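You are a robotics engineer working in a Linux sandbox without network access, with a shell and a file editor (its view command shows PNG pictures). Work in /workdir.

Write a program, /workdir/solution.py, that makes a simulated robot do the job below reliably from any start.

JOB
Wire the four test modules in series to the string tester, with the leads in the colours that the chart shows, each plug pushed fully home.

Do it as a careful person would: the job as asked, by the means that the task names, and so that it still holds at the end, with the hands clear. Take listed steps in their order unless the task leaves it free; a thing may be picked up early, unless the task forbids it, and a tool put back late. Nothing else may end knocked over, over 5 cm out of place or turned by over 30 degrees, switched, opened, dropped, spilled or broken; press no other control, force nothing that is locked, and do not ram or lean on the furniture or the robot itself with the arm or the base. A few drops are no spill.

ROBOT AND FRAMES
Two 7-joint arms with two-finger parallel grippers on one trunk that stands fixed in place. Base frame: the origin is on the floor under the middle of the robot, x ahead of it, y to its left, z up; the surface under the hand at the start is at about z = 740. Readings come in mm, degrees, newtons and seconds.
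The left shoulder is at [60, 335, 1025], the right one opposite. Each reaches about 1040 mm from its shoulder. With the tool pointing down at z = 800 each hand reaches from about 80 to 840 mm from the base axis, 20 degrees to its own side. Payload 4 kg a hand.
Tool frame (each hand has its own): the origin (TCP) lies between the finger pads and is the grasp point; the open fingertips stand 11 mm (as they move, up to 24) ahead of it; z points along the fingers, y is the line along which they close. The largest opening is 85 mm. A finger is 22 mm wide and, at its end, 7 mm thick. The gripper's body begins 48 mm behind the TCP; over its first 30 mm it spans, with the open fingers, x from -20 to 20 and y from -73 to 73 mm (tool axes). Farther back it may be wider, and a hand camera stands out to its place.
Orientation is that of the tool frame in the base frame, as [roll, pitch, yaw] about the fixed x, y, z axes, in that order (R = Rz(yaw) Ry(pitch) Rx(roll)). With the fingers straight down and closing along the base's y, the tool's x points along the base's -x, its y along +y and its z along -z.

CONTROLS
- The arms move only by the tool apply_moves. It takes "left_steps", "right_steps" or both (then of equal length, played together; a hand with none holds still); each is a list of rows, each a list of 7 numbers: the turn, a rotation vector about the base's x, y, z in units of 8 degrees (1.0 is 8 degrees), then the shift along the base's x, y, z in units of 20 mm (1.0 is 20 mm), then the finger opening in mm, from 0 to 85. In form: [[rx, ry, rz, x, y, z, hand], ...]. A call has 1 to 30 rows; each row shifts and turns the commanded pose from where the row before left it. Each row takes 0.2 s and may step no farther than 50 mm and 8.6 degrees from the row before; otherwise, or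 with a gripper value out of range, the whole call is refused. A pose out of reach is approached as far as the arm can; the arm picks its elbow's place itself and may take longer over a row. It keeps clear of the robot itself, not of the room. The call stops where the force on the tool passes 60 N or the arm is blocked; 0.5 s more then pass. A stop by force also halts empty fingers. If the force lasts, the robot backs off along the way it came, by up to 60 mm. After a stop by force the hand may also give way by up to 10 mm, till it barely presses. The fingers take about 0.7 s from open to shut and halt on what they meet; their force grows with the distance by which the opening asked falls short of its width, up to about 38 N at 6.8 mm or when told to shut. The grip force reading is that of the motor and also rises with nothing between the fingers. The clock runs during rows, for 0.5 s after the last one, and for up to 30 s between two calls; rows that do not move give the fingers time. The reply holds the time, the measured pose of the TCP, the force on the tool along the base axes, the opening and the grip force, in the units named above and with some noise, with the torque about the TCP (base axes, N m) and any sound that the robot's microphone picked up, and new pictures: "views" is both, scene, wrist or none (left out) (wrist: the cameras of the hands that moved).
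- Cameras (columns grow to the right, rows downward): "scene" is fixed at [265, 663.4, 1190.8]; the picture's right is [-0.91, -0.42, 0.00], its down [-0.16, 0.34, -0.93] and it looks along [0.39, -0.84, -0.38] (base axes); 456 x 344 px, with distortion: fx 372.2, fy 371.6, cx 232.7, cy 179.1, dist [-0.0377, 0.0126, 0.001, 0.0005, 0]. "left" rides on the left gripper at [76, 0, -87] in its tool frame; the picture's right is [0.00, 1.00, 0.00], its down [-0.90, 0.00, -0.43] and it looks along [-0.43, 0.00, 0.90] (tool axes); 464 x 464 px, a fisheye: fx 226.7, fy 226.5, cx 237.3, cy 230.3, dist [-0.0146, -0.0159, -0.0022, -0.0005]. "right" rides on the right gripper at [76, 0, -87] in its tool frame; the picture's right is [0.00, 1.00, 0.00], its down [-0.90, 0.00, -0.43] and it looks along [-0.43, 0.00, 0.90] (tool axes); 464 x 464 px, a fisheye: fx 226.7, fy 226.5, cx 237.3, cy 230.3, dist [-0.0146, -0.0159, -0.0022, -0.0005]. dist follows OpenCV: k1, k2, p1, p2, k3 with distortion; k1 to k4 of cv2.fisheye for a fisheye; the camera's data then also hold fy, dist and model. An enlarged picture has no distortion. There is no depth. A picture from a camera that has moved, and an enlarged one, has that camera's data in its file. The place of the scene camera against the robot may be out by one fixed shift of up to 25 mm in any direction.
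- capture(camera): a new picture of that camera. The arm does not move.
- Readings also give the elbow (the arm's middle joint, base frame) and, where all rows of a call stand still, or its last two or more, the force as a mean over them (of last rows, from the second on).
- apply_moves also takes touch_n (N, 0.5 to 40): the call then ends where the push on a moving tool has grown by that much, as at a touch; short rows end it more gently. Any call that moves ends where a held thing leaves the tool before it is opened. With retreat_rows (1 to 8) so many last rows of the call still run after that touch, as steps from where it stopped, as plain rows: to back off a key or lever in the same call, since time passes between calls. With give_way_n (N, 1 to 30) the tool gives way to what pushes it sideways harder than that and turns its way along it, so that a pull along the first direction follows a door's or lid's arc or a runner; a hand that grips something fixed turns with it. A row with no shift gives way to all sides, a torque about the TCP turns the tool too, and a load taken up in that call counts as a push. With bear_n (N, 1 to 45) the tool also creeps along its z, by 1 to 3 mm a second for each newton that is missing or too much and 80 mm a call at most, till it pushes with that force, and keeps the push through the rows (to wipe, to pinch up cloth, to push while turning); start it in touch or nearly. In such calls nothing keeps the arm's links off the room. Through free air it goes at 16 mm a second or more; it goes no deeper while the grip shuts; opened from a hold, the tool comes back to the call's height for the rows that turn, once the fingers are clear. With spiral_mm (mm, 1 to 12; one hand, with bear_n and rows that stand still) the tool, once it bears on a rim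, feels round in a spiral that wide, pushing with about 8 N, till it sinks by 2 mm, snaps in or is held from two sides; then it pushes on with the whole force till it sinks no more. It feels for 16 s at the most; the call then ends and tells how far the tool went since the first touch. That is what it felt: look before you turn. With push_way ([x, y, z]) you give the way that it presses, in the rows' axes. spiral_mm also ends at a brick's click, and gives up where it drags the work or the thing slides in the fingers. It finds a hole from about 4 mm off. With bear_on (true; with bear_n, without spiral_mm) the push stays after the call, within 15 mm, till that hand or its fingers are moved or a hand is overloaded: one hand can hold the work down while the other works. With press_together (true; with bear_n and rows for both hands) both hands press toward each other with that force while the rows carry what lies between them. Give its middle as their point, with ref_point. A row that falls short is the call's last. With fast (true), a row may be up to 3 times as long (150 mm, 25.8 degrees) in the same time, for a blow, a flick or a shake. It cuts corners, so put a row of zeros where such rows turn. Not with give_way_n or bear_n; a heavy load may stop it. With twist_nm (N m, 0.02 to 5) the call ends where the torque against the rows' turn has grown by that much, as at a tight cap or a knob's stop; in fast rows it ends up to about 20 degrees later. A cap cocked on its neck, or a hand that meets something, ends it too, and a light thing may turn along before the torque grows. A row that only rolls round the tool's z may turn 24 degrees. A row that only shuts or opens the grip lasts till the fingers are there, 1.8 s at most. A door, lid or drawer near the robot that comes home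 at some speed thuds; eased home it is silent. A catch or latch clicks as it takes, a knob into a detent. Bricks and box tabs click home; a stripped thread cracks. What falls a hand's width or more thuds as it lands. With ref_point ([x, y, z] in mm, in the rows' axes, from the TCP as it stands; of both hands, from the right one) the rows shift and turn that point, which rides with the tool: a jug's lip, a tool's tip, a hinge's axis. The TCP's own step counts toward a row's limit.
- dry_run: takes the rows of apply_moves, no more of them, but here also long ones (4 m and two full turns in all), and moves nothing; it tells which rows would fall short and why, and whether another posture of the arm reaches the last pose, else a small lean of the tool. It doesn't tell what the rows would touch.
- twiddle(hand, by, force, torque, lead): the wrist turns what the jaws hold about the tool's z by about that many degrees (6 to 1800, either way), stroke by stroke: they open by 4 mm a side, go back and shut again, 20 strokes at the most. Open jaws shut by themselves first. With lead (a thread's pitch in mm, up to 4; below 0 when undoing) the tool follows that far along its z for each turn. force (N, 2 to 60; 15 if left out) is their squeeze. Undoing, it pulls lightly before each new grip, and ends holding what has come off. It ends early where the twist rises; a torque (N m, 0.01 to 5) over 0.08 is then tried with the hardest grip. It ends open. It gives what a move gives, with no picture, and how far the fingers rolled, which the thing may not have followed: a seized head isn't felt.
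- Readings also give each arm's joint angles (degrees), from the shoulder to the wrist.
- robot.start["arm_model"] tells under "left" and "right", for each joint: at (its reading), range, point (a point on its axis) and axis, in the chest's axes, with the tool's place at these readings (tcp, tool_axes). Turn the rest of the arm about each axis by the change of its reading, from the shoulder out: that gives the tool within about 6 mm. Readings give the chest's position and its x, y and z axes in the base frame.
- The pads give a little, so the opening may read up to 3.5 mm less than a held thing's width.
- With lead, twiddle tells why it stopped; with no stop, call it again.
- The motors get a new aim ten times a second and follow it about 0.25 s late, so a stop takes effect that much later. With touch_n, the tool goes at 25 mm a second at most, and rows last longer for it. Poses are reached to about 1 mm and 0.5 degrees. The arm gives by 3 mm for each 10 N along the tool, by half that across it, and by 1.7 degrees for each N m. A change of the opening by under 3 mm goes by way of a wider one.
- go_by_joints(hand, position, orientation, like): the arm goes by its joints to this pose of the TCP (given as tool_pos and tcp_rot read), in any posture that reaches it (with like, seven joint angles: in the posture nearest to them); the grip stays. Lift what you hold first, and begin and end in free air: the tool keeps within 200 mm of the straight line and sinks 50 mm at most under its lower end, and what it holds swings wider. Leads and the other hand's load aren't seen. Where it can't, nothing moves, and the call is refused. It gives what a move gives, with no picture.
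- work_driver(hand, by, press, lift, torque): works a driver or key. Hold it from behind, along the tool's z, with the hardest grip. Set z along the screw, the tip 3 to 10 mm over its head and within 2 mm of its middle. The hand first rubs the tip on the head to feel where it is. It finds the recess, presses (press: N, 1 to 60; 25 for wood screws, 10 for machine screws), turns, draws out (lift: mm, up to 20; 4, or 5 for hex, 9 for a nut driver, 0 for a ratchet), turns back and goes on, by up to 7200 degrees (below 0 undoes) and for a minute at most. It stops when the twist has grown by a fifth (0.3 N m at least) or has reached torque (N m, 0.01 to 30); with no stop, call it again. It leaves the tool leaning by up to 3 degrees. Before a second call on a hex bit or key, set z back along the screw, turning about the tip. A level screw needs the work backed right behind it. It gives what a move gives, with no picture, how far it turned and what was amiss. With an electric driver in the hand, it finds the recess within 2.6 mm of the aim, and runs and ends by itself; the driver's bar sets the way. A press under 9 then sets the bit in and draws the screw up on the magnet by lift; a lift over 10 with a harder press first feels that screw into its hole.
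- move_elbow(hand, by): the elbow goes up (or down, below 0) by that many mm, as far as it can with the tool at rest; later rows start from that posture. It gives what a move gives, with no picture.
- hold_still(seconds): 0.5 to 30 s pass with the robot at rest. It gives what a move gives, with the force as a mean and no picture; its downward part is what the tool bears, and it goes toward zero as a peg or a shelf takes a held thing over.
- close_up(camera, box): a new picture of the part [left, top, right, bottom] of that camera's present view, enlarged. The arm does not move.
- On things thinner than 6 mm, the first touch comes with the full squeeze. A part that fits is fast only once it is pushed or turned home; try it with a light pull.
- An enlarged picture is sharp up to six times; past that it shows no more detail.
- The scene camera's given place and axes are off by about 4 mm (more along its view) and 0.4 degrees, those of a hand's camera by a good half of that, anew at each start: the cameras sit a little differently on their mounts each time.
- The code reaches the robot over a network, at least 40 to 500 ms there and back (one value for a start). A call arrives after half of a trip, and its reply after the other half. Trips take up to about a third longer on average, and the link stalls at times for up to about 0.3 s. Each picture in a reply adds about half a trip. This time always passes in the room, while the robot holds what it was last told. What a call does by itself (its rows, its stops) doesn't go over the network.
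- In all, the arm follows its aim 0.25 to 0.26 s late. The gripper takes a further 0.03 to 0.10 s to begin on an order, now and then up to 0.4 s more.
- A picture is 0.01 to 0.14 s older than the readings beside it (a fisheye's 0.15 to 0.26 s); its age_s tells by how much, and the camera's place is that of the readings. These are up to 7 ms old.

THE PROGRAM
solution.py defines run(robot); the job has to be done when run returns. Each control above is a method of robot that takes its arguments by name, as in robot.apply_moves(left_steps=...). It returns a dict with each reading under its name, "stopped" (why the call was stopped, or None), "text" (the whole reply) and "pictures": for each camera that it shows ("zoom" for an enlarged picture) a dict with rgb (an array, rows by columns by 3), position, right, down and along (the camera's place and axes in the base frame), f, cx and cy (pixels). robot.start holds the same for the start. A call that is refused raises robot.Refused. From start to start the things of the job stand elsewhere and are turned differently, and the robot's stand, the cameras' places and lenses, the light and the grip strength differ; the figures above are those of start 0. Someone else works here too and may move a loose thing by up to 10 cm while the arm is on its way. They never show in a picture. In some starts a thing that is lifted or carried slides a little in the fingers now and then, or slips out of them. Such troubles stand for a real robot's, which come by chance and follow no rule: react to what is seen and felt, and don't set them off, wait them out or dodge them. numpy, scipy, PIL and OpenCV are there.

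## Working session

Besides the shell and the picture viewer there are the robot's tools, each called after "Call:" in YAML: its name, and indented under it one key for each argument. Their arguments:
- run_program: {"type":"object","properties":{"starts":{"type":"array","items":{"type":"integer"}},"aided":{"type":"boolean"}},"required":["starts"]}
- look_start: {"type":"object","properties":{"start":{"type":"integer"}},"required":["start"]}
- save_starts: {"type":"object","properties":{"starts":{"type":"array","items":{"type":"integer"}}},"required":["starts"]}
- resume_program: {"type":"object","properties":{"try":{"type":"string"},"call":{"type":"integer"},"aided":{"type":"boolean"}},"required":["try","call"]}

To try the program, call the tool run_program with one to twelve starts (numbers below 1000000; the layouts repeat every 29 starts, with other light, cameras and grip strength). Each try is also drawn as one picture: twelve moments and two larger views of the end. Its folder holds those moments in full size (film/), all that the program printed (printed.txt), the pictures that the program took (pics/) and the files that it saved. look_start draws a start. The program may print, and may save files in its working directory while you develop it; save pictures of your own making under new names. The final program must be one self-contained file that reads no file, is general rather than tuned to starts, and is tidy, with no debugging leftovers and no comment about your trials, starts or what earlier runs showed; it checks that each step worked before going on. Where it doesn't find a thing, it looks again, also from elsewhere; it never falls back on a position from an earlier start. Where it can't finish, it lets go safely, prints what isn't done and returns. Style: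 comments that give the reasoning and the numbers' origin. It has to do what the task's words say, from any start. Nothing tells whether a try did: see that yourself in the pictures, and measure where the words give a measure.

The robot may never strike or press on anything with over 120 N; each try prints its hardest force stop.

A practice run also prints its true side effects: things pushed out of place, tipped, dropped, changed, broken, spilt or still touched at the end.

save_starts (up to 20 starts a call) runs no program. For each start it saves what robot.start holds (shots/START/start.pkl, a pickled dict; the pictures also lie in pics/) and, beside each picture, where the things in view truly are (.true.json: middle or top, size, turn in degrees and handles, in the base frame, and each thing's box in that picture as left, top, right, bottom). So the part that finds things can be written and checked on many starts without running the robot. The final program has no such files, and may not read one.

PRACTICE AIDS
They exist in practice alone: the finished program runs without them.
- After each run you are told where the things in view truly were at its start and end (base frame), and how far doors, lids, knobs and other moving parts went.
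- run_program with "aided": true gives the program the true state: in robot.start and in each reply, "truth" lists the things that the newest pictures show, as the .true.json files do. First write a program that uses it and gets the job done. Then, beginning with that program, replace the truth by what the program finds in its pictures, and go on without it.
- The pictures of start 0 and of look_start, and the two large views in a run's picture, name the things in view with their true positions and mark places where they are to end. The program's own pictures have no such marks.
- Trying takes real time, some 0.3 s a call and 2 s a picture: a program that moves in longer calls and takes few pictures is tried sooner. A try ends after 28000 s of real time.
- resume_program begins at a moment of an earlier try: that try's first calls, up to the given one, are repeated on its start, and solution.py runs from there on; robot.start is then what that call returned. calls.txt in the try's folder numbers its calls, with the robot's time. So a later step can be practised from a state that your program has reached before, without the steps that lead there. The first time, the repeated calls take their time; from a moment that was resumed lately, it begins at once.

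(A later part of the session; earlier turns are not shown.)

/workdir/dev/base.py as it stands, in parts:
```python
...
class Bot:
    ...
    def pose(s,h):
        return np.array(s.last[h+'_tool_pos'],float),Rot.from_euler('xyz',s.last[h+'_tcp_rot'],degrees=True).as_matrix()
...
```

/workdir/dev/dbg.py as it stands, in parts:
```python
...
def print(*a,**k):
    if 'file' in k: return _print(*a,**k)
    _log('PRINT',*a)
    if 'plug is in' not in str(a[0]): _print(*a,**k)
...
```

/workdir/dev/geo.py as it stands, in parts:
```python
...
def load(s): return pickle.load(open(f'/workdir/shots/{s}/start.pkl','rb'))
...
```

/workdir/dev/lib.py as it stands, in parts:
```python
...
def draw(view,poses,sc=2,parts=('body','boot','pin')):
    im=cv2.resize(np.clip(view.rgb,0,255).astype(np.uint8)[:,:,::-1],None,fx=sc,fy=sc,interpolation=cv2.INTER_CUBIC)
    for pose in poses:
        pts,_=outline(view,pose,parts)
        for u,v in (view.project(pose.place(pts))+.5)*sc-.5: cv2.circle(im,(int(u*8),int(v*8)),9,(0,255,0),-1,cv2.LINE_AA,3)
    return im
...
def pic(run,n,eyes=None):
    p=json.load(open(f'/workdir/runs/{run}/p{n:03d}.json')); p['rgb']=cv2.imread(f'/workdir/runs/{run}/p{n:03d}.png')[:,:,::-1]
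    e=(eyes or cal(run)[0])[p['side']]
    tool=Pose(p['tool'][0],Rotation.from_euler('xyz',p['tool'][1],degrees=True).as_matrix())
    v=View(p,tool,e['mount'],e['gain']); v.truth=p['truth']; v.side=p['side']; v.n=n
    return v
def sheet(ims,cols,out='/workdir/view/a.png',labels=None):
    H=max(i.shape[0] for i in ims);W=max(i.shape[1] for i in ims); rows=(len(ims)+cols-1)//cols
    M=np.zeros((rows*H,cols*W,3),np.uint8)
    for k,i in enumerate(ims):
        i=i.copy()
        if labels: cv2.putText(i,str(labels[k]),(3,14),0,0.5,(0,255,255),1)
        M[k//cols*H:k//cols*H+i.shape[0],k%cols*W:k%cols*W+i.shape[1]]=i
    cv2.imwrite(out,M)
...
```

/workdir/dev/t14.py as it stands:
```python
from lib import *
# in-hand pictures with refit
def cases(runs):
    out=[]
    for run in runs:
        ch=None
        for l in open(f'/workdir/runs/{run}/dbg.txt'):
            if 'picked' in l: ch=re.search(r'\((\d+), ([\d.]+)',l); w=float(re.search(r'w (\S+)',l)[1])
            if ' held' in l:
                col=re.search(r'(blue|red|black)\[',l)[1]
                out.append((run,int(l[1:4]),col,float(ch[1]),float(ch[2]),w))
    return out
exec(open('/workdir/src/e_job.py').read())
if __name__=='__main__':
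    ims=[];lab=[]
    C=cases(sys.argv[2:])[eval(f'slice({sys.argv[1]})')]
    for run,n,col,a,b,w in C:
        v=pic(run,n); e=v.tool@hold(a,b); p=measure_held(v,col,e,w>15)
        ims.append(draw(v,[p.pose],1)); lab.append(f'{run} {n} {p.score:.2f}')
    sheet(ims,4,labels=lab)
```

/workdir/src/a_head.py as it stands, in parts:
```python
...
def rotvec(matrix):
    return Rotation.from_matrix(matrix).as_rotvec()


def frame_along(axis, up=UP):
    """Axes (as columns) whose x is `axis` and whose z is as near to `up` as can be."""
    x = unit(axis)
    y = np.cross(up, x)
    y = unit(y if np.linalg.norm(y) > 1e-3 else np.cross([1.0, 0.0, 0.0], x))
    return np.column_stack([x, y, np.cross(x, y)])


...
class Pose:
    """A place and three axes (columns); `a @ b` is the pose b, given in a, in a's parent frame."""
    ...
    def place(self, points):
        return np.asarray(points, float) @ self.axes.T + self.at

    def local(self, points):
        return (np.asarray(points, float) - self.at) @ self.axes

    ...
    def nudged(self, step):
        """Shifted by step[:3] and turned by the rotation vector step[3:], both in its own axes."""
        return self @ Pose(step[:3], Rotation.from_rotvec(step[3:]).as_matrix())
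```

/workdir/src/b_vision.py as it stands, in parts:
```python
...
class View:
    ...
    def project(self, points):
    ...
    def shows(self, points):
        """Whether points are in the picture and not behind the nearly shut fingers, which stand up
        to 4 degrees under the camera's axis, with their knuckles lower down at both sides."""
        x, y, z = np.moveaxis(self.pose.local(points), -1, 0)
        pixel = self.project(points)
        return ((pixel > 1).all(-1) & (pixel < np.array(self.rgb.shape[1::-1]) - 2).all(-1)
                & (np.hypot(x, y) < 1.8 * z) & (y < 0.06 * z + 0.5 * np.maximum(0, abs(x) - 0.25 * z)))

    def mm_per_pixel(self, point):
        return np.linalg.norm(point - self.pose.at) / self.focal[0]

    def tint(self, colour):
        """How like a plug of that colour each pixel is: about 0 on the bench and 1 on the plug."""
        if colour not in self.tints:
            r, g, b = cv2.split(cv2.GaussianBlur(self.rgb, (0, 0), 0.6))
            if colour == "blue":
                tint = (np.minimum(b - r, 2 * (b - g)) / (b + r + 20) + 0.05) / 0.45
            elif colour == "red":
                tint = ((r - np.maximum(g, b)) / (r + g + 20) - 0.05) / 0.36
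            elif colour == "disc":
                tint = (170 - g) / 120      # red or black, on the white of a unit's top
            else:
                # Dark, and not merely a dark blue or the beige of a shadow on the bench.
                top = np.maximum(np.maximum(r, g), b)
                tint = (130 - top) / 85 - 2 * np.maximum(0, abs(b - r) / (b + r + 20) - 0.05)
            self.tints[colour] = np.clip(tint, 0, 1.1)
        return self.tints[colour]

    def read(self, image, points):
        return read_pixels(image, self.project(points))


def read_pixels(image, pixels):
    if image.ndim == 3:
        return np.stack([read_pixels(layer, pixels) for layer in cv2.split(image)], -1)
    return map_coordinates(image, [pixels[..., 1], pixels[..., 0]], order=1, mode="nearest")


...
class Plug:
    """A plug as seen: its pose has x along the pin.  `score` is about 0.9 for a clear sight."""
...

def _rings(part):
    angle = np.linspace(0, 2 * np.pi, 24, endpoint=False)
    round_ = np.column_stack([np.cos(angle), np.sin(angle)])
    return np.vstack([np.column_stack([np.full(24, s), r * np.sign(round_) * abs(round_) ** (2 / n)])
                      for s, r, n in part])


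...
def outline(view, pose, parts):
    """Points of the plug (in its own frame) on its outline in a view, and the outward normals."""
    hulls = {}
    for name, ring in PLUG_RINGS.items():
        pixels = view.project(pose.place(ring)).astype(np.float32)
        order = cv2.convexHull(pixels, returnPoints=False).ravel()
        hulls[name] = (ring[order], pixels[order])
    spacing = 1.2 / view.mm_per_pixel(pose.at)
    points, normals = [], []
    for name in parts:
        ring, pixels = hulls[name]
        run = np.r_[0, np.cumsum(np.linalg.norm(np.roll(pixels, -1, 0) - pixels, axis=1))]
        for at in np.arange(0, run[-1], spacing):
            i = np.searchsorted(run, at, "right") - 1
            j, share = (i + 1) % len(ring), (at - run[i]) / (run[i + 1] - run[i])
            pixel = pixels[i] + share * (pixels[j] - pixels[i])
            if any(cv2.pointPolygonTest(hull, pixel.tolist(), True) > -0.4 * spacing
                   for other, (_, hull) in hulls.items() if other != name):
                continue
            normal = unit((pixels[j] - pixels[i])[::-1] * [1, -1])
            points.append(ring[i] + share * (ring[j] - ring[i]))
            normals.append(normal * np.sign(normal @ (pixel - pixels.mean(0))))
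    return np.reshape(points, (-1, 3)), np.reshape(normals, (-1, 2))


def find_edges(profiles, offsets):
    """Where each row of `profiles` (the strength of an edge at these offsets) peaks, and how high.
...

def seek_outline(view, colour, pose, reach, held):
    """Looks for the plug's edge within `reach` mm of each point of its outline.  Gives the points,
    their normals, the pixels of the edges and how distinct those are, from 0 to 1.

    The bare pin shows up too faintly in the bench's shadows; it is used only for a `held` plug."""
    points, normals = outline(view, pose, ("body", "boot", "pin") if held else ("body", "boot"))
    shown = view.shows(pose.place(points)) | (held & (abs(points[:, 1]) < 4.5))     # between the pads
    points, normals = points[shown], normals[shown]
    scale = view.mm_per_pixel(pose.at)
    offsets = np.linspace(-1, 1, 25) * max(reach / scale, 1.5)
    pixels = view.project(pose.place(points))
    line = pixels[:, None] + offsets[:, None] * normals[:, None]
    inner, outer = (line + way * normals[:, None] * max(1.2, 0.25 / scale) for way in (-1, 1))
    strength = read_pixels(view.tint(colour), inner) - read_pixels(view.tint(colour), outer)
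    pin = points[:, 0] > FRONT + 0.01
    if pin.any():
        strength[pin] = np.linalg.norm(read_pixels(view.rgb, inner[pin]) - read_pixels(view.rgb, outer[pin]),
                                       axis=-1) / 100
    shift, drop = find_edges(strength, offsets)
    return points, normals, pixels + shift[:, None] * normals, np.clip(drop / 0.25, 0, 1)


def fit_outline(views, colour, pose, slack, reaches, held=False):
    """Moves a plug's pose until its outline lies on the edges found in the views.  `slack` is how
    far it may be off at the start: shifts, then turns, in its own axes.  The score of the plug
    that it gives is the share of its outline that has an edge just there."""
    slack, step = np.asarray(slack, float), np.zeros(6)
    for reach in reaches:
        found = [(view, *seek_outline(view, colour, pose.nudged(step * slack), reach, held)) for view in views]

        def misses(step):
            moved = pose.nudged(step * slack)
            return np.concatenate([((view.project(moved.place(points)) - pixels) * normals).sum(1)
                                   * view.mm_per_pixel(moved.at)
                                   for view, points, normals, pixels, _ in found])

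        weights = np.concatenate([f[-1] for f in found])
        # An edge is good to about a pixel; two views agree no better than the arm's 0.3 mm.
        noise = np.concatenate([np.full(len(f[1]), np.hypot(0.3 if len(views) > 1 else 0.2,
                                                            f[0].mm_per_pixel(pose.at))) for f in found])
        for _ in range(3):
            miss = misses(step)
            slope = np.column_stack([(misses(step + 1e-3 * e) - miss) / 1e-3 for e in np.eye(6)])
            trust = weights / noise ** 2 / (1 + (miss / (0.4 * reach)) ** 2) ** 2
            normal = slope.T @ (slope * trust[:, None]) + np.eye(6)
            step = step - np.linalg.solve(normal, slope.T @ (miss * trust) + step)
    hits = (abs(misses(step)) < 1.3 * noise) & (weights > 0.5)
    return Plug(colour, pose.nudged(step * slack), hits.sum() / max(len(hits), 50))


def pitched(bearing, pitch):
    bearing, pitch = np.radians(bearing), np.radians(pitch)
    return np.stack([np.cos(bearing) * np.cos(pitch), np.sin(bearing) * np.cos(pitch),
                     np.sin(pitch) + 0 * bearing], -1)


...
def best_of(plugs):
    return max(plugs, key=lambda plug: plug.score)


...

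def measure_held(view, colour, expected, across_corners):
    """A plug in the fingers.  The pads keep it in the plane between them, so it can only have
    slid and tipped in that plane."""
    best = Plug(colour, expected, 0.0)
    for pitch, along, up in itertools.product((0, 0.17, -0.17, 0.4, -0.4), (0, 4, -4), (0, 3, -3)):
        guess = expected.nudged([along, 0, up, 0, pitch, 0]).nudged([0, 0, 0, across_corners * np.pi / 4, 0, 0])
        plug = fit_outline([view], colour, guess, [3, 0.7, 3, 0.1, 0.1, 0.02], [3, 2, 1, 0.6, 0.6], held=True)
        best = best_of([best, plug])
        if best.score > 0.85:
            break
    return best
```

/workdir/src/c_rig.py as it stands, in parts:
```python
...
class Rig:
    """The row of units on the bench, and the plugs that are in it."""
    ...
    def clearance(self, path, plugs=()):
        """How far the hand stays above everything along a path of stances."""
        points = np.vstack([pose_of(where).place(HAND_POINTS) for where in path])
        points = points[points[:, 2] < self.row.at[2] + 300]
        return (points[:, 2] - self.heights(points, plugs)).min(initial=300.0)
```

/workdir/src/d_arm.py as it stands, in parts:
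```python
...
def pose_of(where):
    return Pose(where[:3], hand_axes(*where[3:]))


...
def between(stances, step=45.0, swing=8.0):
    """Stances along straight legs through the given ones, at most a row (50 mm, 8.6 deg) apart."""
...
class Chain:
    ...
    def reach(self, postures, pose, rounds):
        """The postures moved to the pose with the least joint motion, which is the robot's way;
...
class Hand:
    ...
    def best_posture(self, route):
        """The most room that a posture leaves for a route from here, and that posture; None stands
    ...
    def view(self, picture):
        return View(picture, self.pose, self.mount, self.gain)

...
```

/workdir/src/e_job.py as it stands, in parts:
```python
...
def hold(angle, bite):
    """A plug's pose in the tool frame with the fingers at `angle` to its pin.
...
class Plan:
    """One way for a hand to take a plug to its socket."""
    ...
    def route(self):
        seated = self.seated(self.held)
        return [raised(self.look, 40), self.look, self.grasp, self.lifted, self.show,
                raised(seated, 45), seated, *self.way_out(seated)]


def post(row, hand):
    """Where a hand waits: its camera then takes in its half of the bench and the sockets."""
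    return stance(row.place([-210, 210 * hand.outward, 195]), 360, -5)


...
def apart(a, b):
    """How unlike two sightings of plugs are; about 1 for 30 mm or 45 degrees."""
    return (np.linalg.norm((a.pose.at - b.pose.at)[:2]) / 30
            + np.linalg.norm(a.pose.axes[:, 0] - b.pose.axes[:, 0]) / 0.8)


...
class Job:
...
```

View /workdir/view/a.png

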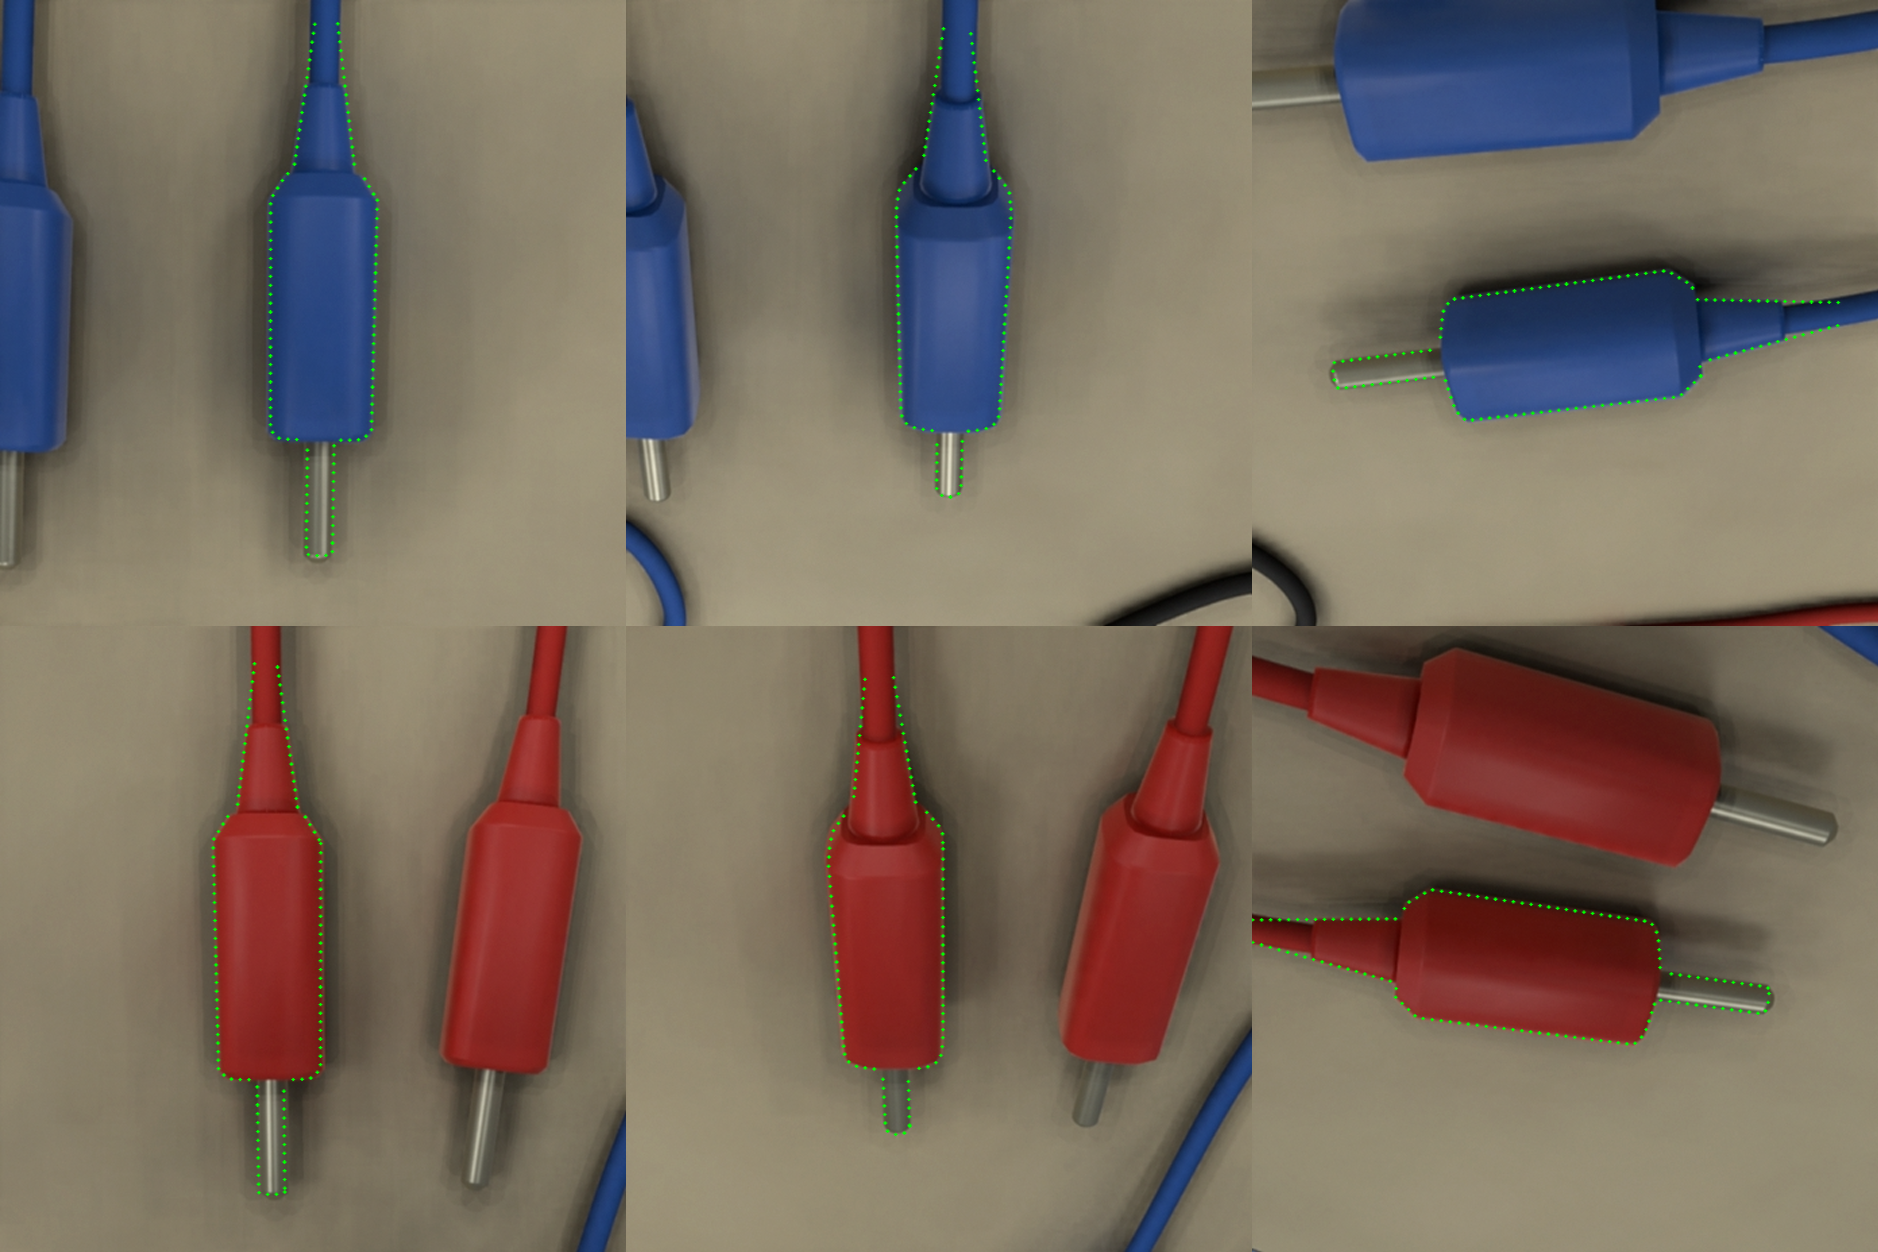

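```bash
cd /workdir/dev && sed -i "s/if ' held' in l:/if ']   held' in l:/" t14.py && rm ../view/a.png; python3 t14.py 0,8,1 011_start9 011_start12
```

```text
(no output)
```

View /workdir/view/a.png

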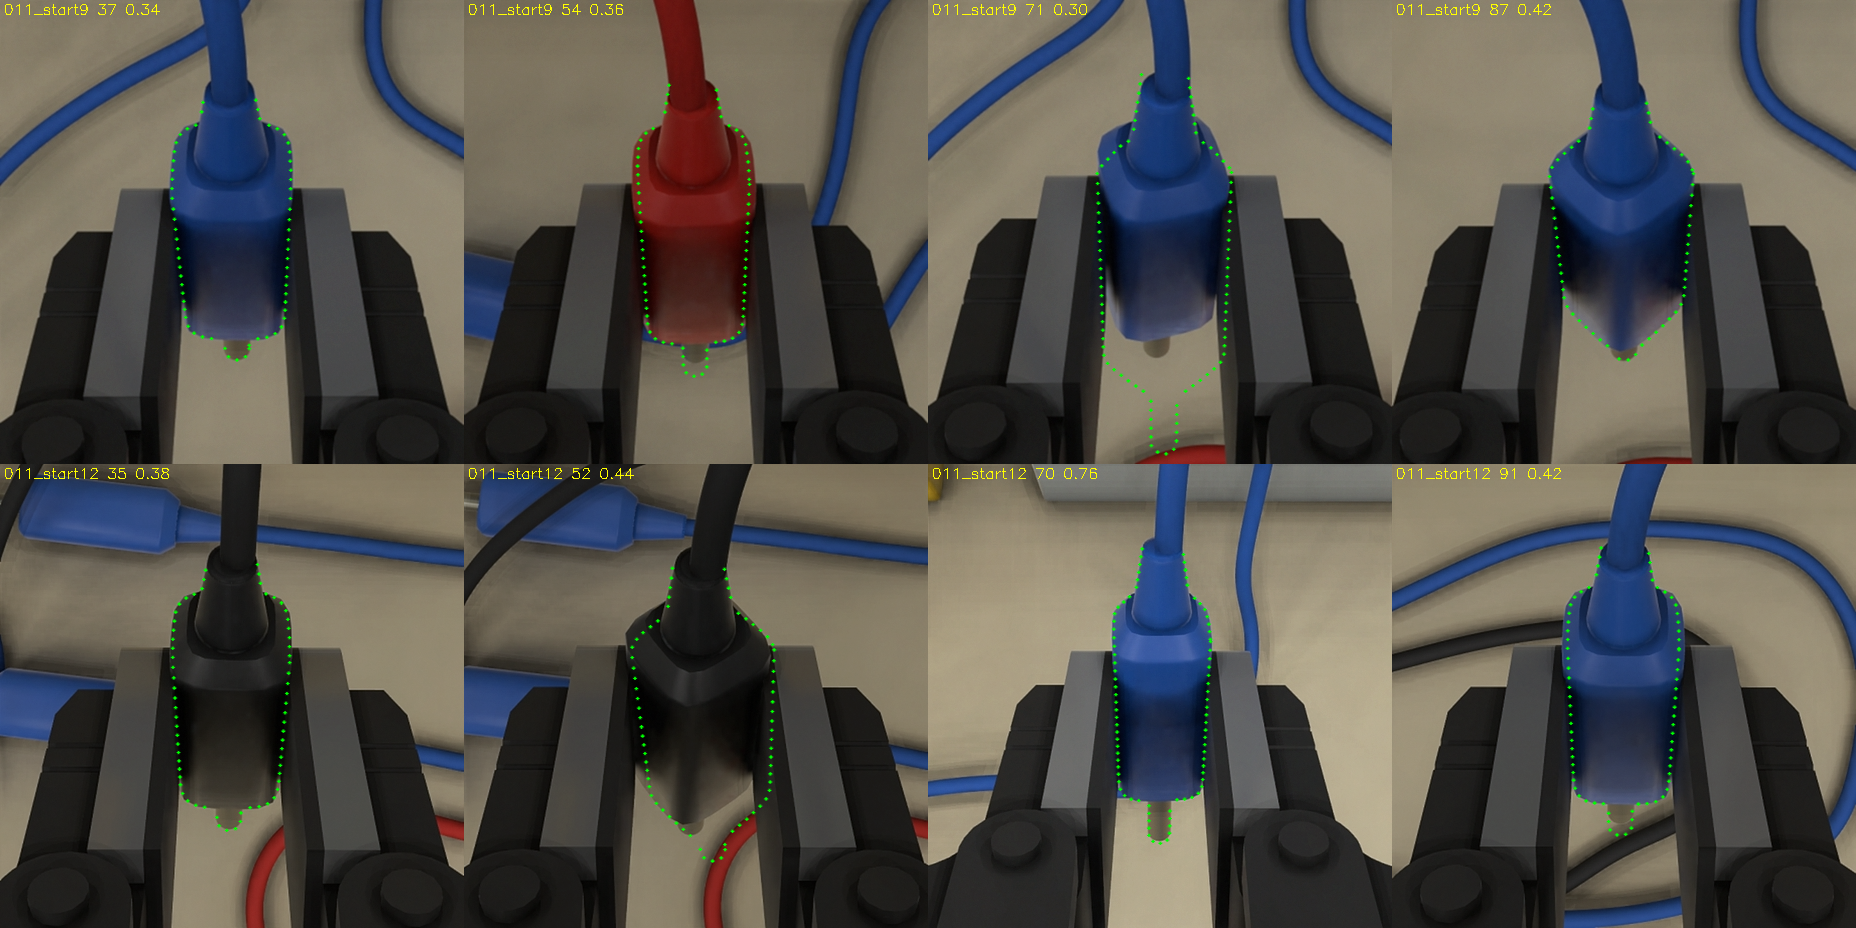

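```bash
cd /workdir && python3 - <<'E'
p='src/b_vision.py'; s=open(p).read()
a=s.index('def seek_outline'); b=s.index('def fit_outline')
s=s[:a]+'''def seek_outline(view, colour, pose, reach, held):
    """Looks for the plug's edge within `reach` mm of each point of its outline.  Gives the points,
    their normals, the pixels of the edges and how distinct those are, from 0 to 1."""
    points, normals = outline(view, pose, ("body", "boot", "pin") if held else ("body", "boot"))
    pixels = view.project(pose.place(points))
    if held:
        # Only the rear stands clear of the pads; of the rest, what is seen between them counts.
        clear = pixels[:, 1] < view.project(view.tool.place(PAD_CORNER))[1] - 4
        shown = clear | (abs(view.tool.local(pose.place(points))[:, 1]) < 5)
    else:
        shown = view.shows(pose.place(points))
    points, normals, pixels = points[shown], normals[shown], pixels[shown]
    scale = view.mm_per_pixel(pose.at)
    offsets = np.linspace(-1, 1, 25) * max(reach / scale, 1.5)
    line = pixels[:, None] + offsets[:, None] * normals[:, None]
    inner, outer = (line + way * normals[:, None] * max(1.2, 0.25 / scale) for way in (-1, 1))
    strength = read_pixels(view.tint(colour), inner) - read_pixels(view.tint(colour), outer)
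    if held:
        # At so flat an angle the front and the pin mirror the bench; they are only darker than it.
        front = points[:, 0] > 0
        strength[front] = (read_pixels(view.tint("dark"), inner) - read_pixels(view.tint("dark"), outer))[front]
    shift, drop = find_edges(strength, offsets)
    return points, normals, pixels + shift[:, None] * normals, np.clip(drop / 0.25, 0, 1)


'''+s[b:]
s=s.replace('''            elif colour == "disc":''','''            elif colour == "dark":
                tint = (350 - r - g) / 200
            elif colour == "disc":''')
s=s.replace('''def _rings(part):''','''PAD_CORNER = np.array([11.0, 0.0, 23.5])      # in the tool frame: the pads' top edge in a picture


def _rings(part):''')
s=s.replace("hits.sum() / max(len(hits), 50)","hits.sum() / max(len(hits), 25 if held else 50)")
s=s.replace('''    spacing = 1.2 / view.mm_per_pixel(pose.at)''','''    spacing = max(1.5, min(8.0, 1.2 / view.mm_per_pixel(pose.at)))''')
a=s.index('def measure_held')
s=s[:a]+'''def measure_held(view, colour, expected, width):
    """A plug between fingers that are `width` apart.  The pads keep it in the plane between them,
    so it can only have slid and tipped in that plane.  A width over 14 mm means it is rolled."""
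    best = Plug(colour, expected, 0.0)
    for pitch, up in itertools.product((0, 0.17, -0.17, 0.4, -0.4), (0, 3, -3, 6, -6)):
        for roll in (0,) if width < 14.4 else (0.3, -0.3, np.pi / 4):
            guess = expected.nudged([0, 0, up, 0, pitch, 0]).nudged([0, 0, 0, roll, 0, 0])
            plug = fit_outline([view], colour, guess, [SL, 0.7, SL, 0.15, 0.1, 0.02], [2.5, 1.5, 1, 0.6, 0.6], held=True)
            best = best_of([best, plug])
        if best.score > 0.8:
            break
    return best
SL=2
'''
open(p,'w').write(s)
E
cat > dev/t15.py <<'E'
from t14 import *
import lib,time
C=cases(sys.argv[2:]); ims=[];lab=[];R=[]
for run,n,col,a,b,w in C:
    v=pic(run,n); e=v.tool@hold(a,b); t0=time.time(); p=measure_held(v,col,e,w)
    tt=[np.array(t['centre']) for t in v.truth if t['name']==col+' banana plug']; t=min(tt,key=lambda t:np.linalg.norm(t-p.pose.at))
    er=(p.pose.at-t)@frame_along(p.pose.axes[:,0]); R.append((p.score,*er,np.degrees(rotvec(e.axes.T@frame_along(p.pose.axes[:,0],e.axes[:,2])))[1]))
    if p.score<0.8 or abs(er).max()>1.5:
        print(run,n,col,a,b,w,'%.2f'%p.score,'err',er,'prior',(e.at-t)@e.axes,'pitch %.1f'%R[-1][-1],'%.1fs'%(time.time()-t0))
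        ims.append(draw(v,[p.pose],1)); lab.append(f'{run} {n} {p.score:.2f}')
R=np.array(R); print(len(R),np.median(R,0),1.48*np.median(abs(R-np.median(R,0)),0))
if ims and sys.argv[1]=='1': sheet(ims[:12],4,labels=lab)
E
cd dev; python3 t15.py 1 011_start{0,3,5,6,9,12}
```

```text
011_start5 185 black 66.0 4.5 14.0 0.79 err [-0.06 -0.51 -0.79] prior [-3.06 -0.45 -0.24] pitch -4.8 0.5s
47 [ 1.    0.25 -0.15 -0.1  -0.57] [0.   0.64 0.53 0.36 0.53]
```

```bash
cd /workdir && grep -h "measure" runs/011_*/dbg.txt | python3 -c "
import sys,re,numpy as np
R=[]
for l in sys.stdin:
    m=re.search(r'measure (\d).* p(\S+) s(\S+) err\[(.*)\]',l); e=np.array(m[4].split(),float); R.append((int(m[1]),float(m[3]),*e))
    if float(m[3])<0.7 or abs(e).max()>2.2: print(l.strip()[:130])
R=np.array(R)
for k in (1,2): r=R[R[:,0]==k]; print(k,len(r),np.median(r,0).round(2),r.std(0).round(2))
"; grep -h "push\|proud\|bear from" runs/011_start{5,6}/dbg.txt | cut -c1-150; grep -B12 "shut to\|no room" runs/011_start3/dbg.txt | grep -v survey | cut -c1-150
```

```text
[ 65   124s   152r]   measure 2 blue[619.5 -67.2 747.1] b103 p0 s0.66 err[ 0.5 -0.2  0.1]
[ 59   121s   142r]    bear from [699.01 174.72 778.4 ]
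[ 59   121s   142r]   push True off [ 0.29  0.04 -1.59] tilt [1.67 0.19] F [0.4, 0.8, 0.5] w 14.0 SNAP
[ 62   124s   146r]   proud module 2 - -0.6923774574190702 [[698.0, 175.0, 790.0]]
[ 95   185s   232r]    bear from [697.71 314.56 779.02]
[ 95   185s   232r]   push True off [-0.54  0.08 -0.8 ] tilt [1.37 0.36] F [1.0, 0.4, 0.7] w 15.6 SNAP
[ 98   188s   236r]   proud module 1 + -1.0784940877452982 [[698.0, 315.0, 790.0]]
[132   268s   358r]    bear from [ 697.97 -186.04  778.73]
[132   268s   358r]   push True off [ 2.79  0.38 -1.86] tilt [1.4  0.21] F [0.0, 0.7, 1.8] w 13.8 SNAP
[135   271s   363r]   proud module 3 + -0.510387134186999 [[698.0, -185.0, 790.0]]
[151   304s   419r]    bear from [ 697.51 -325.8   779.34]
[151   304s   419r]   push True off [ 1.14 -0.13 -1.76] tilt [1.06 0.12] F [1.0, 0.3, 0.4] w 14.0 SNAP
[154   307s   424r]   proud module 4 - 0.07904319657848191 [[698.0, -325.0, 790.0]]
[189   381s   544r]    bear from [697.87  19.22 778.02]
[189   381s   544r]   push True off [ 1.7   0.42 -2.97] tilt [ 0.78 -0.49] F [0.5, -0.5, 0.6] w 14.0 SNAP
[192   384s   550r]   proud tester - -0.7963707195241341 [[698.0, 20.0, 790.0]]
[209   419s   609r]    bear from [697.73 264.02 779.24]
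[209   419s   609r]   push True off [-0.08 -0.12 -0.69] tilt [1.68 0.63] F [0.4, 0.2, 0.8] w 14.2 SNAP
[212   422s   616r]   proud module 1 - -0.4151794704465601 [[698.0, 265.0, 790.0]]
[228   453s   667r]    bear from [698.61 -29.7  778.83]
[228   453s   667r]   push True off [ 1.08  0.15 -1.35] tilt [ 1.84 -0.23] F [0.3, 0.5, 0.9] w 14.2 SNAP
[231   455s   674r]   proud tester + 0.2011824614547777 [[698.0, -30.0, 790.0]]
[247   489s   728r]    bear from [ 698.51 -275.28  779.86]
[247   489s   728r]   push True off [ 0.56  0.29 -1.72] tilt [ 1.04 -0.44] F [2.1, -0.6, 0.1] w 14.0 SNAP
[250   492s   733r]   proud module 4 + -0.20628283768076017 [[698.0, -275.0, 790.0]]
[ 41    82s   110r]    bear from [ 747.87 -235.33  778.13]
[ 41    82s   110r]   push False off [3.44 0.13 2.49] tilt [-3.11  0.33] F [0.0, -0.2, 0.6] w 14.2 
[ 47    98s   137r]    bear from [ 748.05 -235.76  777.82]
[ 47    98s   137r]   push True off [5.29 0.34 0.38] tilt [-4.4   0.13] F [0.4, 0.3, 1.1] w 14.2 
[ 50   100s   142r]   proud module 3 - 6.256472022659068 [[749.0, -235.0, 796.0]]
[102   201s   295r]    bear from [748.75  25.54 778.01]
[102   201s   295r]   push True off [ 1.19 -0.27 -1.25] tilt [0.96 0.73] F [0.9, 0.1, 0.2] w 16.4 SNAP
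[105   204s   299r]   proud module 2 + -0.15844872228285567 [[748.0, 25.0, 790.0]]
[122   240s   355r]    bear from [749.02  75.56 779.13]
[122   240s   355r]   push False off [2.04 0.31 2.87] tilt [-1.19 -0.26] F [0.4, 0.2, 1.0] w 13.8 
[128   252s   381r]    bear from [747.18  75.35 777.4 ]
[128   252s   381r]   push False off [1.59 0.37 2.06] tilt [ 1.64 -0.17] F [0.1, 0.3, 1.0] w 13.8 
[133   266s   410r]    bear from [748.25  75.43 778.62]
[133   266s   410r]   push True off [ 1.68  0.33 -1.78] tilt [ 0.42 -0.25] F [0.9, 0.5, 1.5] w 13.8 SNAP
[136   268s   415r]   proud module 2 - -0.42443773446495925 [[748.0, 75.0, 790.0]]
[168   326s   516r]    bear from [747.83 216.01 777.69]
[168   326s   516r]   push True off [ 0.41  0.35 -1.  ] tilt [ 1.   -0.28] F [1.1, -0.1, 1.8] w 16.3 SNAP
[171   329s   520r]   proud module 1 + -0.038110711488570814 [[748.0, 215.0, 790.0]]
[ 44    75s   104r]   plan left (66, 4.5, 360, 0) [574. 184. 768. 303.  24.] 
[ 46    79s   108r]   measure 2 blue[568.8 193.2 746.9] b122 p0 s0.93 err[-0.2  0.2 -0.1]
[ 49    84s   111r]   picked w 14.1 err [ 0.29  0.12 -1.28] (66, 4.5, np.float64(302.53031143899705), 0)
[ 51    87s   118r]   held [ 3.61  0.08 -1.85] [ 1.83 -2.86  0.35] blue[591.2 264.7 831.7] b-179 p-52 s0.36 err[-0.8 -0.3 -4.3]
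[ 55    97s   131r] PRINT trying again: the plug does not sit well in the fingers
[ 59   100s   137r] NEXT blue[573.7 195.5 746.9] b137 p0 s1.02 err[-0.3  0.5 -1.1] module 1 + clutter 0.00
[ 60   100s   138r]   measure 1 blue[573.4 194.7 746.9] b137 p-0 s0.99 err[-0.6 -0.3 -1.1]
[ 60   100s   138r]   plan left (66, 4.5, 360, 0) [581. 188. 768. 317.  24.] 
[ 62   105s   141r]   measure 2 blue[573.6 194.7 746.6] b138 p4 s0.70 err[-0.4 -0.3 -1.4]
[ 62   105s   141r]   measure 1 blue[583.7 186.3 763.3] b137 p-20 s0.76 err[ 9.7 -8.7 15.3]
[ 64   107s   144r]   measure 1 blue[583.7 186.2 773.2] b138 p-28 s0.82 err[ 9.7 -8.8 25.2]
[ 69   115s   150r] PRINT trying again: the fingers shut to 0.0 mm, which is not a plug
--
[ 78   125s   164r]   measure 1 blue[574.1 194.6 749.4] b137 p-0 s0.92 err[ 0.1 -0.4  1.4]
[ 80   127s   166r]   measure 1 blue[573.7 195.2 748. ] b137 p1 s0.92 err[-0.3  0.2  0. ]
[ 83   132s   169r]   picked w 16.5 err [ 1.16 -1.09 -0.92] (66, 4.5, np.float64(317.0323863094749), 0)
[ 85   135s   176r]   held [ 2.73 -0.05 -1.68] [45.72 -1.38  0.15] blue[591.6 265.8 830.7] b179 p-54 s0.42 err[-0.4 -0.2 -4.3]
[ 87   141s   185r]    >> apply_moves stopped in row 1 (left hand): the force on the tool changed by as much as was asked; the commanded pose now lies
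[ 89   145s   188r] PRINT trying again: the plug does not sit well in the fingers
[ 92   147s   192r] NEXT blue[574.3 196.1 746.9] b146 p0 s0.96 err[ 0.3  0.1 -1.1] module 1 + clutter 0.05
[ 93   147s   193r]   measure 1 blue[573.3 195.9 746.9] b146 p-0 s1.00 err[-0.7 -0.1 -1.1]
[ 93   147s   194r]   plan left (78, 4.5, 360, 0) [578. 192. 767. 326.  12.] repose
[ 94   150s   195r]    joints left [ 29.  21.   7.  94.  -1.  60. -22.] -> [ 28.  21.   7.  95.  -1.  60. -21.]
[ 96   152s   198r]   measure 2 blue[573.4 196.2 746.1] b146 p8 s0.82 err[-0.6  0.2 -1.9]
[ 98   156s   200r] PRINT trying again: there is no room for the fingersTraceback (most recent call last):
  File "<string>", line 5, in <module>
    m=re.search(r'measure (\d).* p(\S+) s(\S+) err\[(.*)\]',l); e=np.array(m[4].split(),float); R.append((int(m[1]),float(m[3]),*e))
                                                                           ~^^^
TypeError: 'NoneType' object is not subscriptable
```

```bash
cd /workdir && sed -n '/^\[ 2[6-9]/,/^\[ 51/p' runs/011_start6/dbg.txt | grep -v survey | cut -c1-330;  sed -n '/^\[11[0-9]/,/^\[134/p' runs/011_start6/dbg.txt | grep -v survey | cut -c1-330; grep -h "measure [12]" runs/011_*/dbg.txt | python3 -c "
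import sys,re,numpy as np
R=[]
for l in sys.stdin:
    m=re.search(r'measure (\d).* p(\S+) s(\S+) err\[(.*)\]',l); e=np.array(m[4].split(),float); R.append((int(m[1]),float(m[3]),*e))
    if float(m[3])<0.7 or abs(e).max()>2.2: print(l.strip()[:130])
R=np.array(R)
for k in (1,2): r=R[R[:,0]==k]; print(k,len(r),np.median(r,0).round(2),r.std(0).round(2))
"
```

```text
[ 27    52s    65r] NEXT blue[680.3 -71.3 746.5] b114 p0 s0.86 err[ 1.3  0.7 -0.5] module 3 - clutter 0.00
[ 28    52s    67r]   measure 1 blue[679.3 -71.4 746.5] b114 p0 s1.00 err[ 0.3  0.6 -0.5]
[ 28    52s    67r]   plan right (78, 4.5, 360, 0) [682. -77. 767. 294.  12.] repose
[ 30    59s    71r]    joints right [ 8. 23.  9. 92. -4. 60.  2.] -> [ 8. 23.  8. 92. -4. 60.  2.]
[ 32    62s    75r]   measure 2 blue[679.2 -71.3 746.6] b114 p0 s1.00 err[ 0.2  0.7 -0.4]
[ 35    66s    79r]   picked w 14.2 err [-0.2  -0.17  1.16] (78, 4.5, np.float64(294.02558200276843), 0)
[ 37    69s    89r]   held [ 6.69 -0.27 -6.35] [  0.53 -13.57   0.13] blue[ 645.7 -233.6  824.9] b-180 p-42 s0.60 err[ 1.7  0.4 -9.1]
[ 41    82s   110r]    >> apply_moves the right tool went since the first touch: [2.5, -0.1, -3.8] | stopped in row 3 (right hand): it sank and bears again, or is held from two sides; the commanded pose is now the measured one
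[ 41    82s   110r]    bear from [ 747.87 -235.33  778.13]
[ 41    82s   110r]   push False off [3.44 0.13 2.49] tilt [-3.11  0.33] F [0.0, -0.2, 0.6] w 14.2 
[ 43    84s   117r]   held [ 0.77 -0.04 -1.02] [ 0.19  0.74 -0.03] blue[ 644.2 -235.5  823.2] b180 p-42 s0.58 err[  1.2   0.5 -10.8]
[ 47    98s   137r]    >> apply_moves the right tool went since the first touch: [3.9, 0.3, -6.5] | stopped in row 3 (right hand): it sank and bears again, or is held from two sides; the commanded pose is now the measured one
[ 47    98s   137r]    bear from [ 748.05 -235.76  777.82]
[ 47    98s   137r]   push True off [5.29 0.34 0.38] tilt [-4.4   0.13] F [0.4, 0.3, 1.1] w 14.2 
[ 50   100s   142r]   proud module 3 - 6.256472022659068 [[749.0, -235.0, 796.0]]
[ 51   104s   145r] PRINT module 3 -: blue plug is in
[110   211s   310r]   measure 1 blue[676.5 203.4 746.5] b103 p-0 s1.00 err[ 0.5 -0.6 -0.5]
[110   211s   310r]   plan left (78, 4.5, 360, 0) [678. 198. 767. 283.  12.] repose
[111   217s   313r]    joints left [ -6.  44. -63.  79.  43.  77. -58.] -> [ -4.  42. -59.  79.  40.  76. -56.]
[113   220s   317r]   measure 2 blue[676.4 203.5 746.6] b103 p-0 s1.00 err[ 0.4 -0.5 -0.4]
[116   224s   320r]   picked w 13.8 err [-1.26 -0.51 -0.13] (78, 4.5, np.float64(282.655650796371), 0)
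[118   228s   332r]   held [ 4.94 -0.32 -4.22] [-1.01 -8.53 -0.25] blue[645.   75.5 826.5] b180 p-46 s0.62 err[ 1.   0.5 -6.5]
[122   240s   355r]    >> apply_moves the left tool went since the first touch: [1.2, 0.1, -4.7] | stopped in row 3 (left hand): it sank and bears again, or is held from two sides; the commanded pose is now the measured one
[122   240s   355r]    bear from [749.02  75.56 779.13]
[122   240s   355r]   push False off [2.04 0.31 2.87] tilt [-1.19 -0.26] F [0.4, 0.2, 1.0] w 13.8 
[124   243s   362r]   held [-1.37 -0.04  1.49] [0.72 5.26 0.02] blue[644.2  75.4 829.3] b179 p-52 s0.64 err[ 0.2  0.4 -4.7]
[128   252s   381r]    >> apply_moves the left tool went since the first touch: [1.4, 0.6, -12.3] | stopped in row 3 (left hand): it sank and bears again, or is held from two sides; the commanded pose is now the measured one
[128   252s   381r]    bear from [747.18  75.35 777.4 ]
[128   252s   381r]   push False off [1.59 0.37 2.06] tilt [ 1.64 -0.17] F [0.1, 0.3, 1.0] w 13.8 
[130   254s   388r]   held [-0.46  0.04  0.57] [0.76 0.47 0.01] blue[642.9  75.9 831.8] b180 p-52 s0.62 err[ 0.9  0.9 -4.2]
[133   266s   410r]    >> apply_moves the left tool went since the first touch: [0.4, 0.3, -6.5] | heard: snap | stopped in row 3 (left hand): it sank and bears again, or is held from two sides; the commanded pose is now the measured one
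[133   266s   410r]    bear from [748.25  75.43 778.62]
[133   266s   410r]   push True off [ 1.68  0.33 -1.78] tilt [ 0.42 -0.25] F [0.9, 0.5, 1.5] w 13.8 SNAP
[136   268s   415r]   proud module 2 - -0.42443773446495925 [[748.0, 75.0, 790.0]]
[137   272s   417r] PRINT module 2 -: blue plug is in
[139   272s   422r] NEXT blue[632.7 177.3 746.5] b115 p0 s0.91 err[ 0.7  1.3 -0.5] module 1 + clutter 0.05
[140   272s   424r]   measure 1 blue[632.4 175.7 746.5] b114 p0 s0.99 err[ 0.4 -0.3 -0.5]
[140   272s   424r]   plan left (66, 4.5, 360, 0) [636. 167. 768. 294.  24.] repose
[141   278s   429r]    joints left [ 33.  30.  11.  81.  -4.  65. -22.] -> [ 33.  30.  11.  81.  -4.  65. -22.]
[143   282s   434r]   measure 2 blue[632.3 176.  746.5] b114 p0 s0.98 err[ 0.3 -0.  -0.5]
[146   286s   438r]   picked w 14.1 err [ 0.54 -1.04 -0.92] (66, 4.5, np.float64(294.05555717053653), 0)
[148   289s   450r]   held [ 3.65 -0.29 -1.7 ] [-0.9  -2.37 -0.22] blue[641.6 215.9 830. ] b180 p-53 s0.38 err[-0.4  0.9 -4. ]
[152   301s   475r] PRINT trying again: the plug does not sit well in the fingers
[156   304s   481r] NEXT blue[637.7 173.4 746.5] b131 p0 s1.01 err[ 0.7  1.4 -1.5] module 1 + clutter 0.00
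[157   304s   483r]   measure 1 blue[637.4 172.8 746.5] b130 p-0 s0.99 err[ 0.4  0.8 -1.5]
[157   304s   483r]   plan left (78, 4.5, 360, 0) [641. 168. 767. 310.  12.] 
[159   309s   487r]   measure 2 blue[637.4 172.9 746.6] b130 p-0 s0.83 err[ 0.4  0.9 -1.4]
[162   313s   491r]   picked w 16.7 err [ 0.49 -0.24 -0.46] (78, 4.5, np.float64(310.4687672824746), 0)
[164   316s   499r]   held [ 0.98 -0.27  0.47] [45.33 -1.58  0.78] blue[641.6 217.  835. ] b-179 p-53 s0.66 err[-0.4  1.  -1. ]
[168   326s   516r]    >> apply_moves the left tool went since the first touch: [-0.3, 0.0, -6.4] | heard: snap | stopped in row 3 (left hand): it sank and bears again, or is held from two sides; the commanded pose is now the measured one
[168   326s   516r]    bear from [747.83 216.01 777.69]
[168   326s   516r]   push True off [ 0.41  0.35 -1.  ] tilt [ 1.   -0.28] F [1.1, -0.1, 1.8] w 16.3 SNAP
[171   329s   520r]   proud module 1 + -0.038110711488570814 [[748.0, 215.0, 790.0]]
[172   333s   524r] PRINT module 1 +: blue plug is in
[175   335s   530r] NEXT blue[ 642.  -266.2  746.5] b-110 p0 s0.91 err[ 1.   1.8 -0.5] module 3 + clutter 0.00
[176   335s   532r]   measure 1 blue[ 641.3 -267.2  746.5] b-110 p-0 s1.00 err[ 0.3  0.8 -0.5]
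[176   335s   532r]   plan right (66, 4.5, 360, 0) [ 645. -258.  768.  430.   24.] repose
[178   348s   543r]    joints right [ 8. 23.  9. 92. -4. 60.  2.] -> [ 8. 23.  9. 92. -4. 60.  2.]
[180   351s   548r]   measure 2 blue[ 641.1 -267.6  746.6] b-110 p-0 s0.99 err[ 0.1  0.4 -0.4]
[183   355s   552r]   picked w 14.2 err [ 0.27  0.14 -0.29] (66, 4.5, np.float64(430.4043880149578), 0)
[185   359s   565r]   held [ 3.55 -0.22 -1.57] [-2.34 -1.7  -0.34] blue[ 640.5 -284.2  830.6] b180 p-53 s0.34 err[-0.5 -0.2 -4.4]
[187   366s   582r]    >> apply_moves stopped in row 1 (right hand): the force on the tool changed by as much as was asked; the commanded pose now lies on the row's line, as far along as the tool got
[189   371s   588r] PRINT trying again: the plug does not sit well in the fingers
[193   374s   595r] NEXT blue[ 635.  -265.8  746.5] b-111 p0 s0.96 err[ 1.   1.2 -1.5] module 3 + clutter 0.00
[194   374s   597r]   measure 1 blue[ 634.2 -266.5  746.5] b-111 p-0 s1.00 err[ 0.2  0.5 -1.5]
[194   374s   597r] PRINT trying again: the blue plug lies where no hand can take it
[198   379s   605r] NEXT blue[ 635.2 -265.1  746.5] b-110 p0 s0.89 err[ 1.2  1.9 -1.5] module 3 + clutter 0.00
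[199   379s   607r]   measure 1 blue[ 634.2 -266.6  746.5] b-110 p-0 s1.00 err[ 0.2  0.4 -1.5]
[199   379s   607r] PRINT trying again: the blue plug lies where no hand can take it
[203   384s   614r] NEXT blue[ 635.1 -264.9  746.5] b-110 p0 s0.92 err[ 1.1  2.1 -1.5] module 3 + clutter 0.00
[204   384s   616r]   measure 1 blue[ 634.1 -266.3  746.5] b-110 p-0 s0.94 err[ 0.1  0.7 -1.5]
[204   384s   616r] PRINT trying again: the blue plug lies where no hand can take it
[207   384s   621r] END [['bla', [543.0, 139.0, 747.0], [585.0, 133.0, 747.0]], ['red', [513.0, -448.0, 747.0], [554.0, -461.0, 747.0]], ['blu', [748.0, 215.0, 790.0], [748.0, 75.0, 790.0]], ['blu', [748.0, 25.0, 790.0], [748.0, -234.0, 796.0]], ['blu', [595.0, -246.0, 747.0], [634.0, -267.0, 748.0]]]
[ 65   124s   152r]   measure 2 blue[619.5 -67.2 747.1] b103 p0 s0.66 err[ 0.5 -0.2  0.1]
[147   277s   407r]   measure 1 blue[538.3 -53.9 747.1] b107 p-0 s0.83 err[-0.7  3.1 -2.9]
[ 62   105s   141r]   measure 1 blue[583.7 186.3 763.3] b137 p-20 s0.76 err[ 9.7 -8.7 15.3]
[ 64   107s   144r]   measure 1 blue[583.7 186.2 773.2] b138 p-28 s0.82 err[ 9.7 -8.8 25.2]
[ 76   122s   161r]   measure 1 blue[584.8 185.2 764.7] b137 p-21 s0.71 err[10.8 -9.8 16.7]
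[ 73   147s   204r]   measure 1 blue[ 650.6 -102.3  746.5] b145 p0 s1.00 err[ 0.6  0.7 -2.5]
1 57 [ 1.   1.   0.  -0.1 -0.4] [0.   0.06 2.31 2.15 4.54]
2 46 [ 2.    0.92 -0.15  0.05 -0.3 ] [0.   0.09 0.42 0.45 0.55]
```

```bash
cd /workdir/dev && cat > t16.py <<'E'
from lib import *
import time
exec(open('/workdir/src/e_job.py').read())
class R: pass
def mkjob(X,Y,full):
    r=R(); r.start=load(0); j=Job(r); row=Pose([X,Y,776],np.eye(3)); j.rig=Rig(row,np.array([1,0,0,1,0,1,0,1,1,0.]))
    for h in j.hands:
        h.stance=post(row,h); h.aim=h.pose=pose_of(h.stance)
        q=np.radians([[-11,21,-38,101,20,56,-35]]) if h.side=='right' else np.radians([[11,21,38,101,-20,56,35]])
        h.posture=h.chain.reach(q,h.aim,20)[0][0]
    if full: j.rig.seated={k:'blue' for k in j.rig.sockets}
    return j
if __name__=='__main__':
    j=mkjob(748,-105,False); j.rig.seated={k:'blue' for k in ('module 3 -','module 2 +','module 2 -','module 1 +')}
    print(np.degrees(j.hands[0].chain.limits).T)
    p=Plug('blue',Pose([634.2,-266.5,746.5],frame_along(pitched(-111,0))),1); j.loose=[p,Plug('blue',Pose([595,-246,746.5],frame_along(pitched(-120,0))),1)]
    for angle,hand,skew in itertools.product((66,78,54),j.hands[1:],(0,20,-20)):
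        for bite in (4.5,2.5):
            pl=Plan(j.rig,hand,p,'module 3 +',angle,bite,360,-skew*hand.outward)
            others=[j.loose[1]]
            print(angle,skew,bite,'clear %.1f'%j.rig.clearance(between([pl.look,pl.grasp],20),others),'room %.0f'%hand.best_posture(pl.route())[0])
E
python3 t16.py; grep survey ../runs/011_start6/dbg.txt | tail -1 | cut -c1-600
```

```text
[[-175. -126. -175.    2. -175. -117. -175.]
 [ 175.  126.  175.  145.  175.  117.  175.]]
66 0 4.5 clear 2.0 room 20
66 0 2.5 clear 4.0 room 20
66 20 4.5 clear 2.0 room 20
66 20 2.5 clear 4.0 room 20
66 -20 4.5 clear 2.0 room 2
66 -20 2.5 clear 4.0 room 1
78 0 4.5 clear 2.0 room 17
78 0 2.5 clear 4.0 room 16
78 20 4.5 clear 2.0 room 22
78 20 2.5 clear 4.0 room 22
78 -20 4.5 clear 2.0 room 12
78 -20 2.5 clear 4.0 room 11
54 0 4.5 clear 2.0 room 17
54 0 2.5 clear 4.0 room 17
54 20 4.5 clear 2.0 room 10
54 20 2.5 clear 4.0 room 10
54 -20 4.5 clear 2.0 room 17
54 -20 2.5 clear 4.0 room 17
[203   384s   614r] survey black[586.4 134.6 746.5] b83 p0 s0.89 err[ 1.4  1.6 -0.5]; black[545.1 140.9 746.5] b83 p0 s0.86 err[ 2.1  1.9 -0.5]; blue[ 635.1 -264.9  746.5] b-110 p0 s0.92 err[ 1.1  2.1 -1.5]; blue[ 595.7 -244.8  746.5] b-154 p0 s0.89 err[ 0.7  1.2 -0.5]; red[ 553.4 -460.9  746.5] b-107 p0 s1.00 err[-0.6  0.1 -0.5]; red[ 513.3 -447.6  746.5] b-108 p0 s0.98 err[ 0.3  0.4 -0.5]
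```

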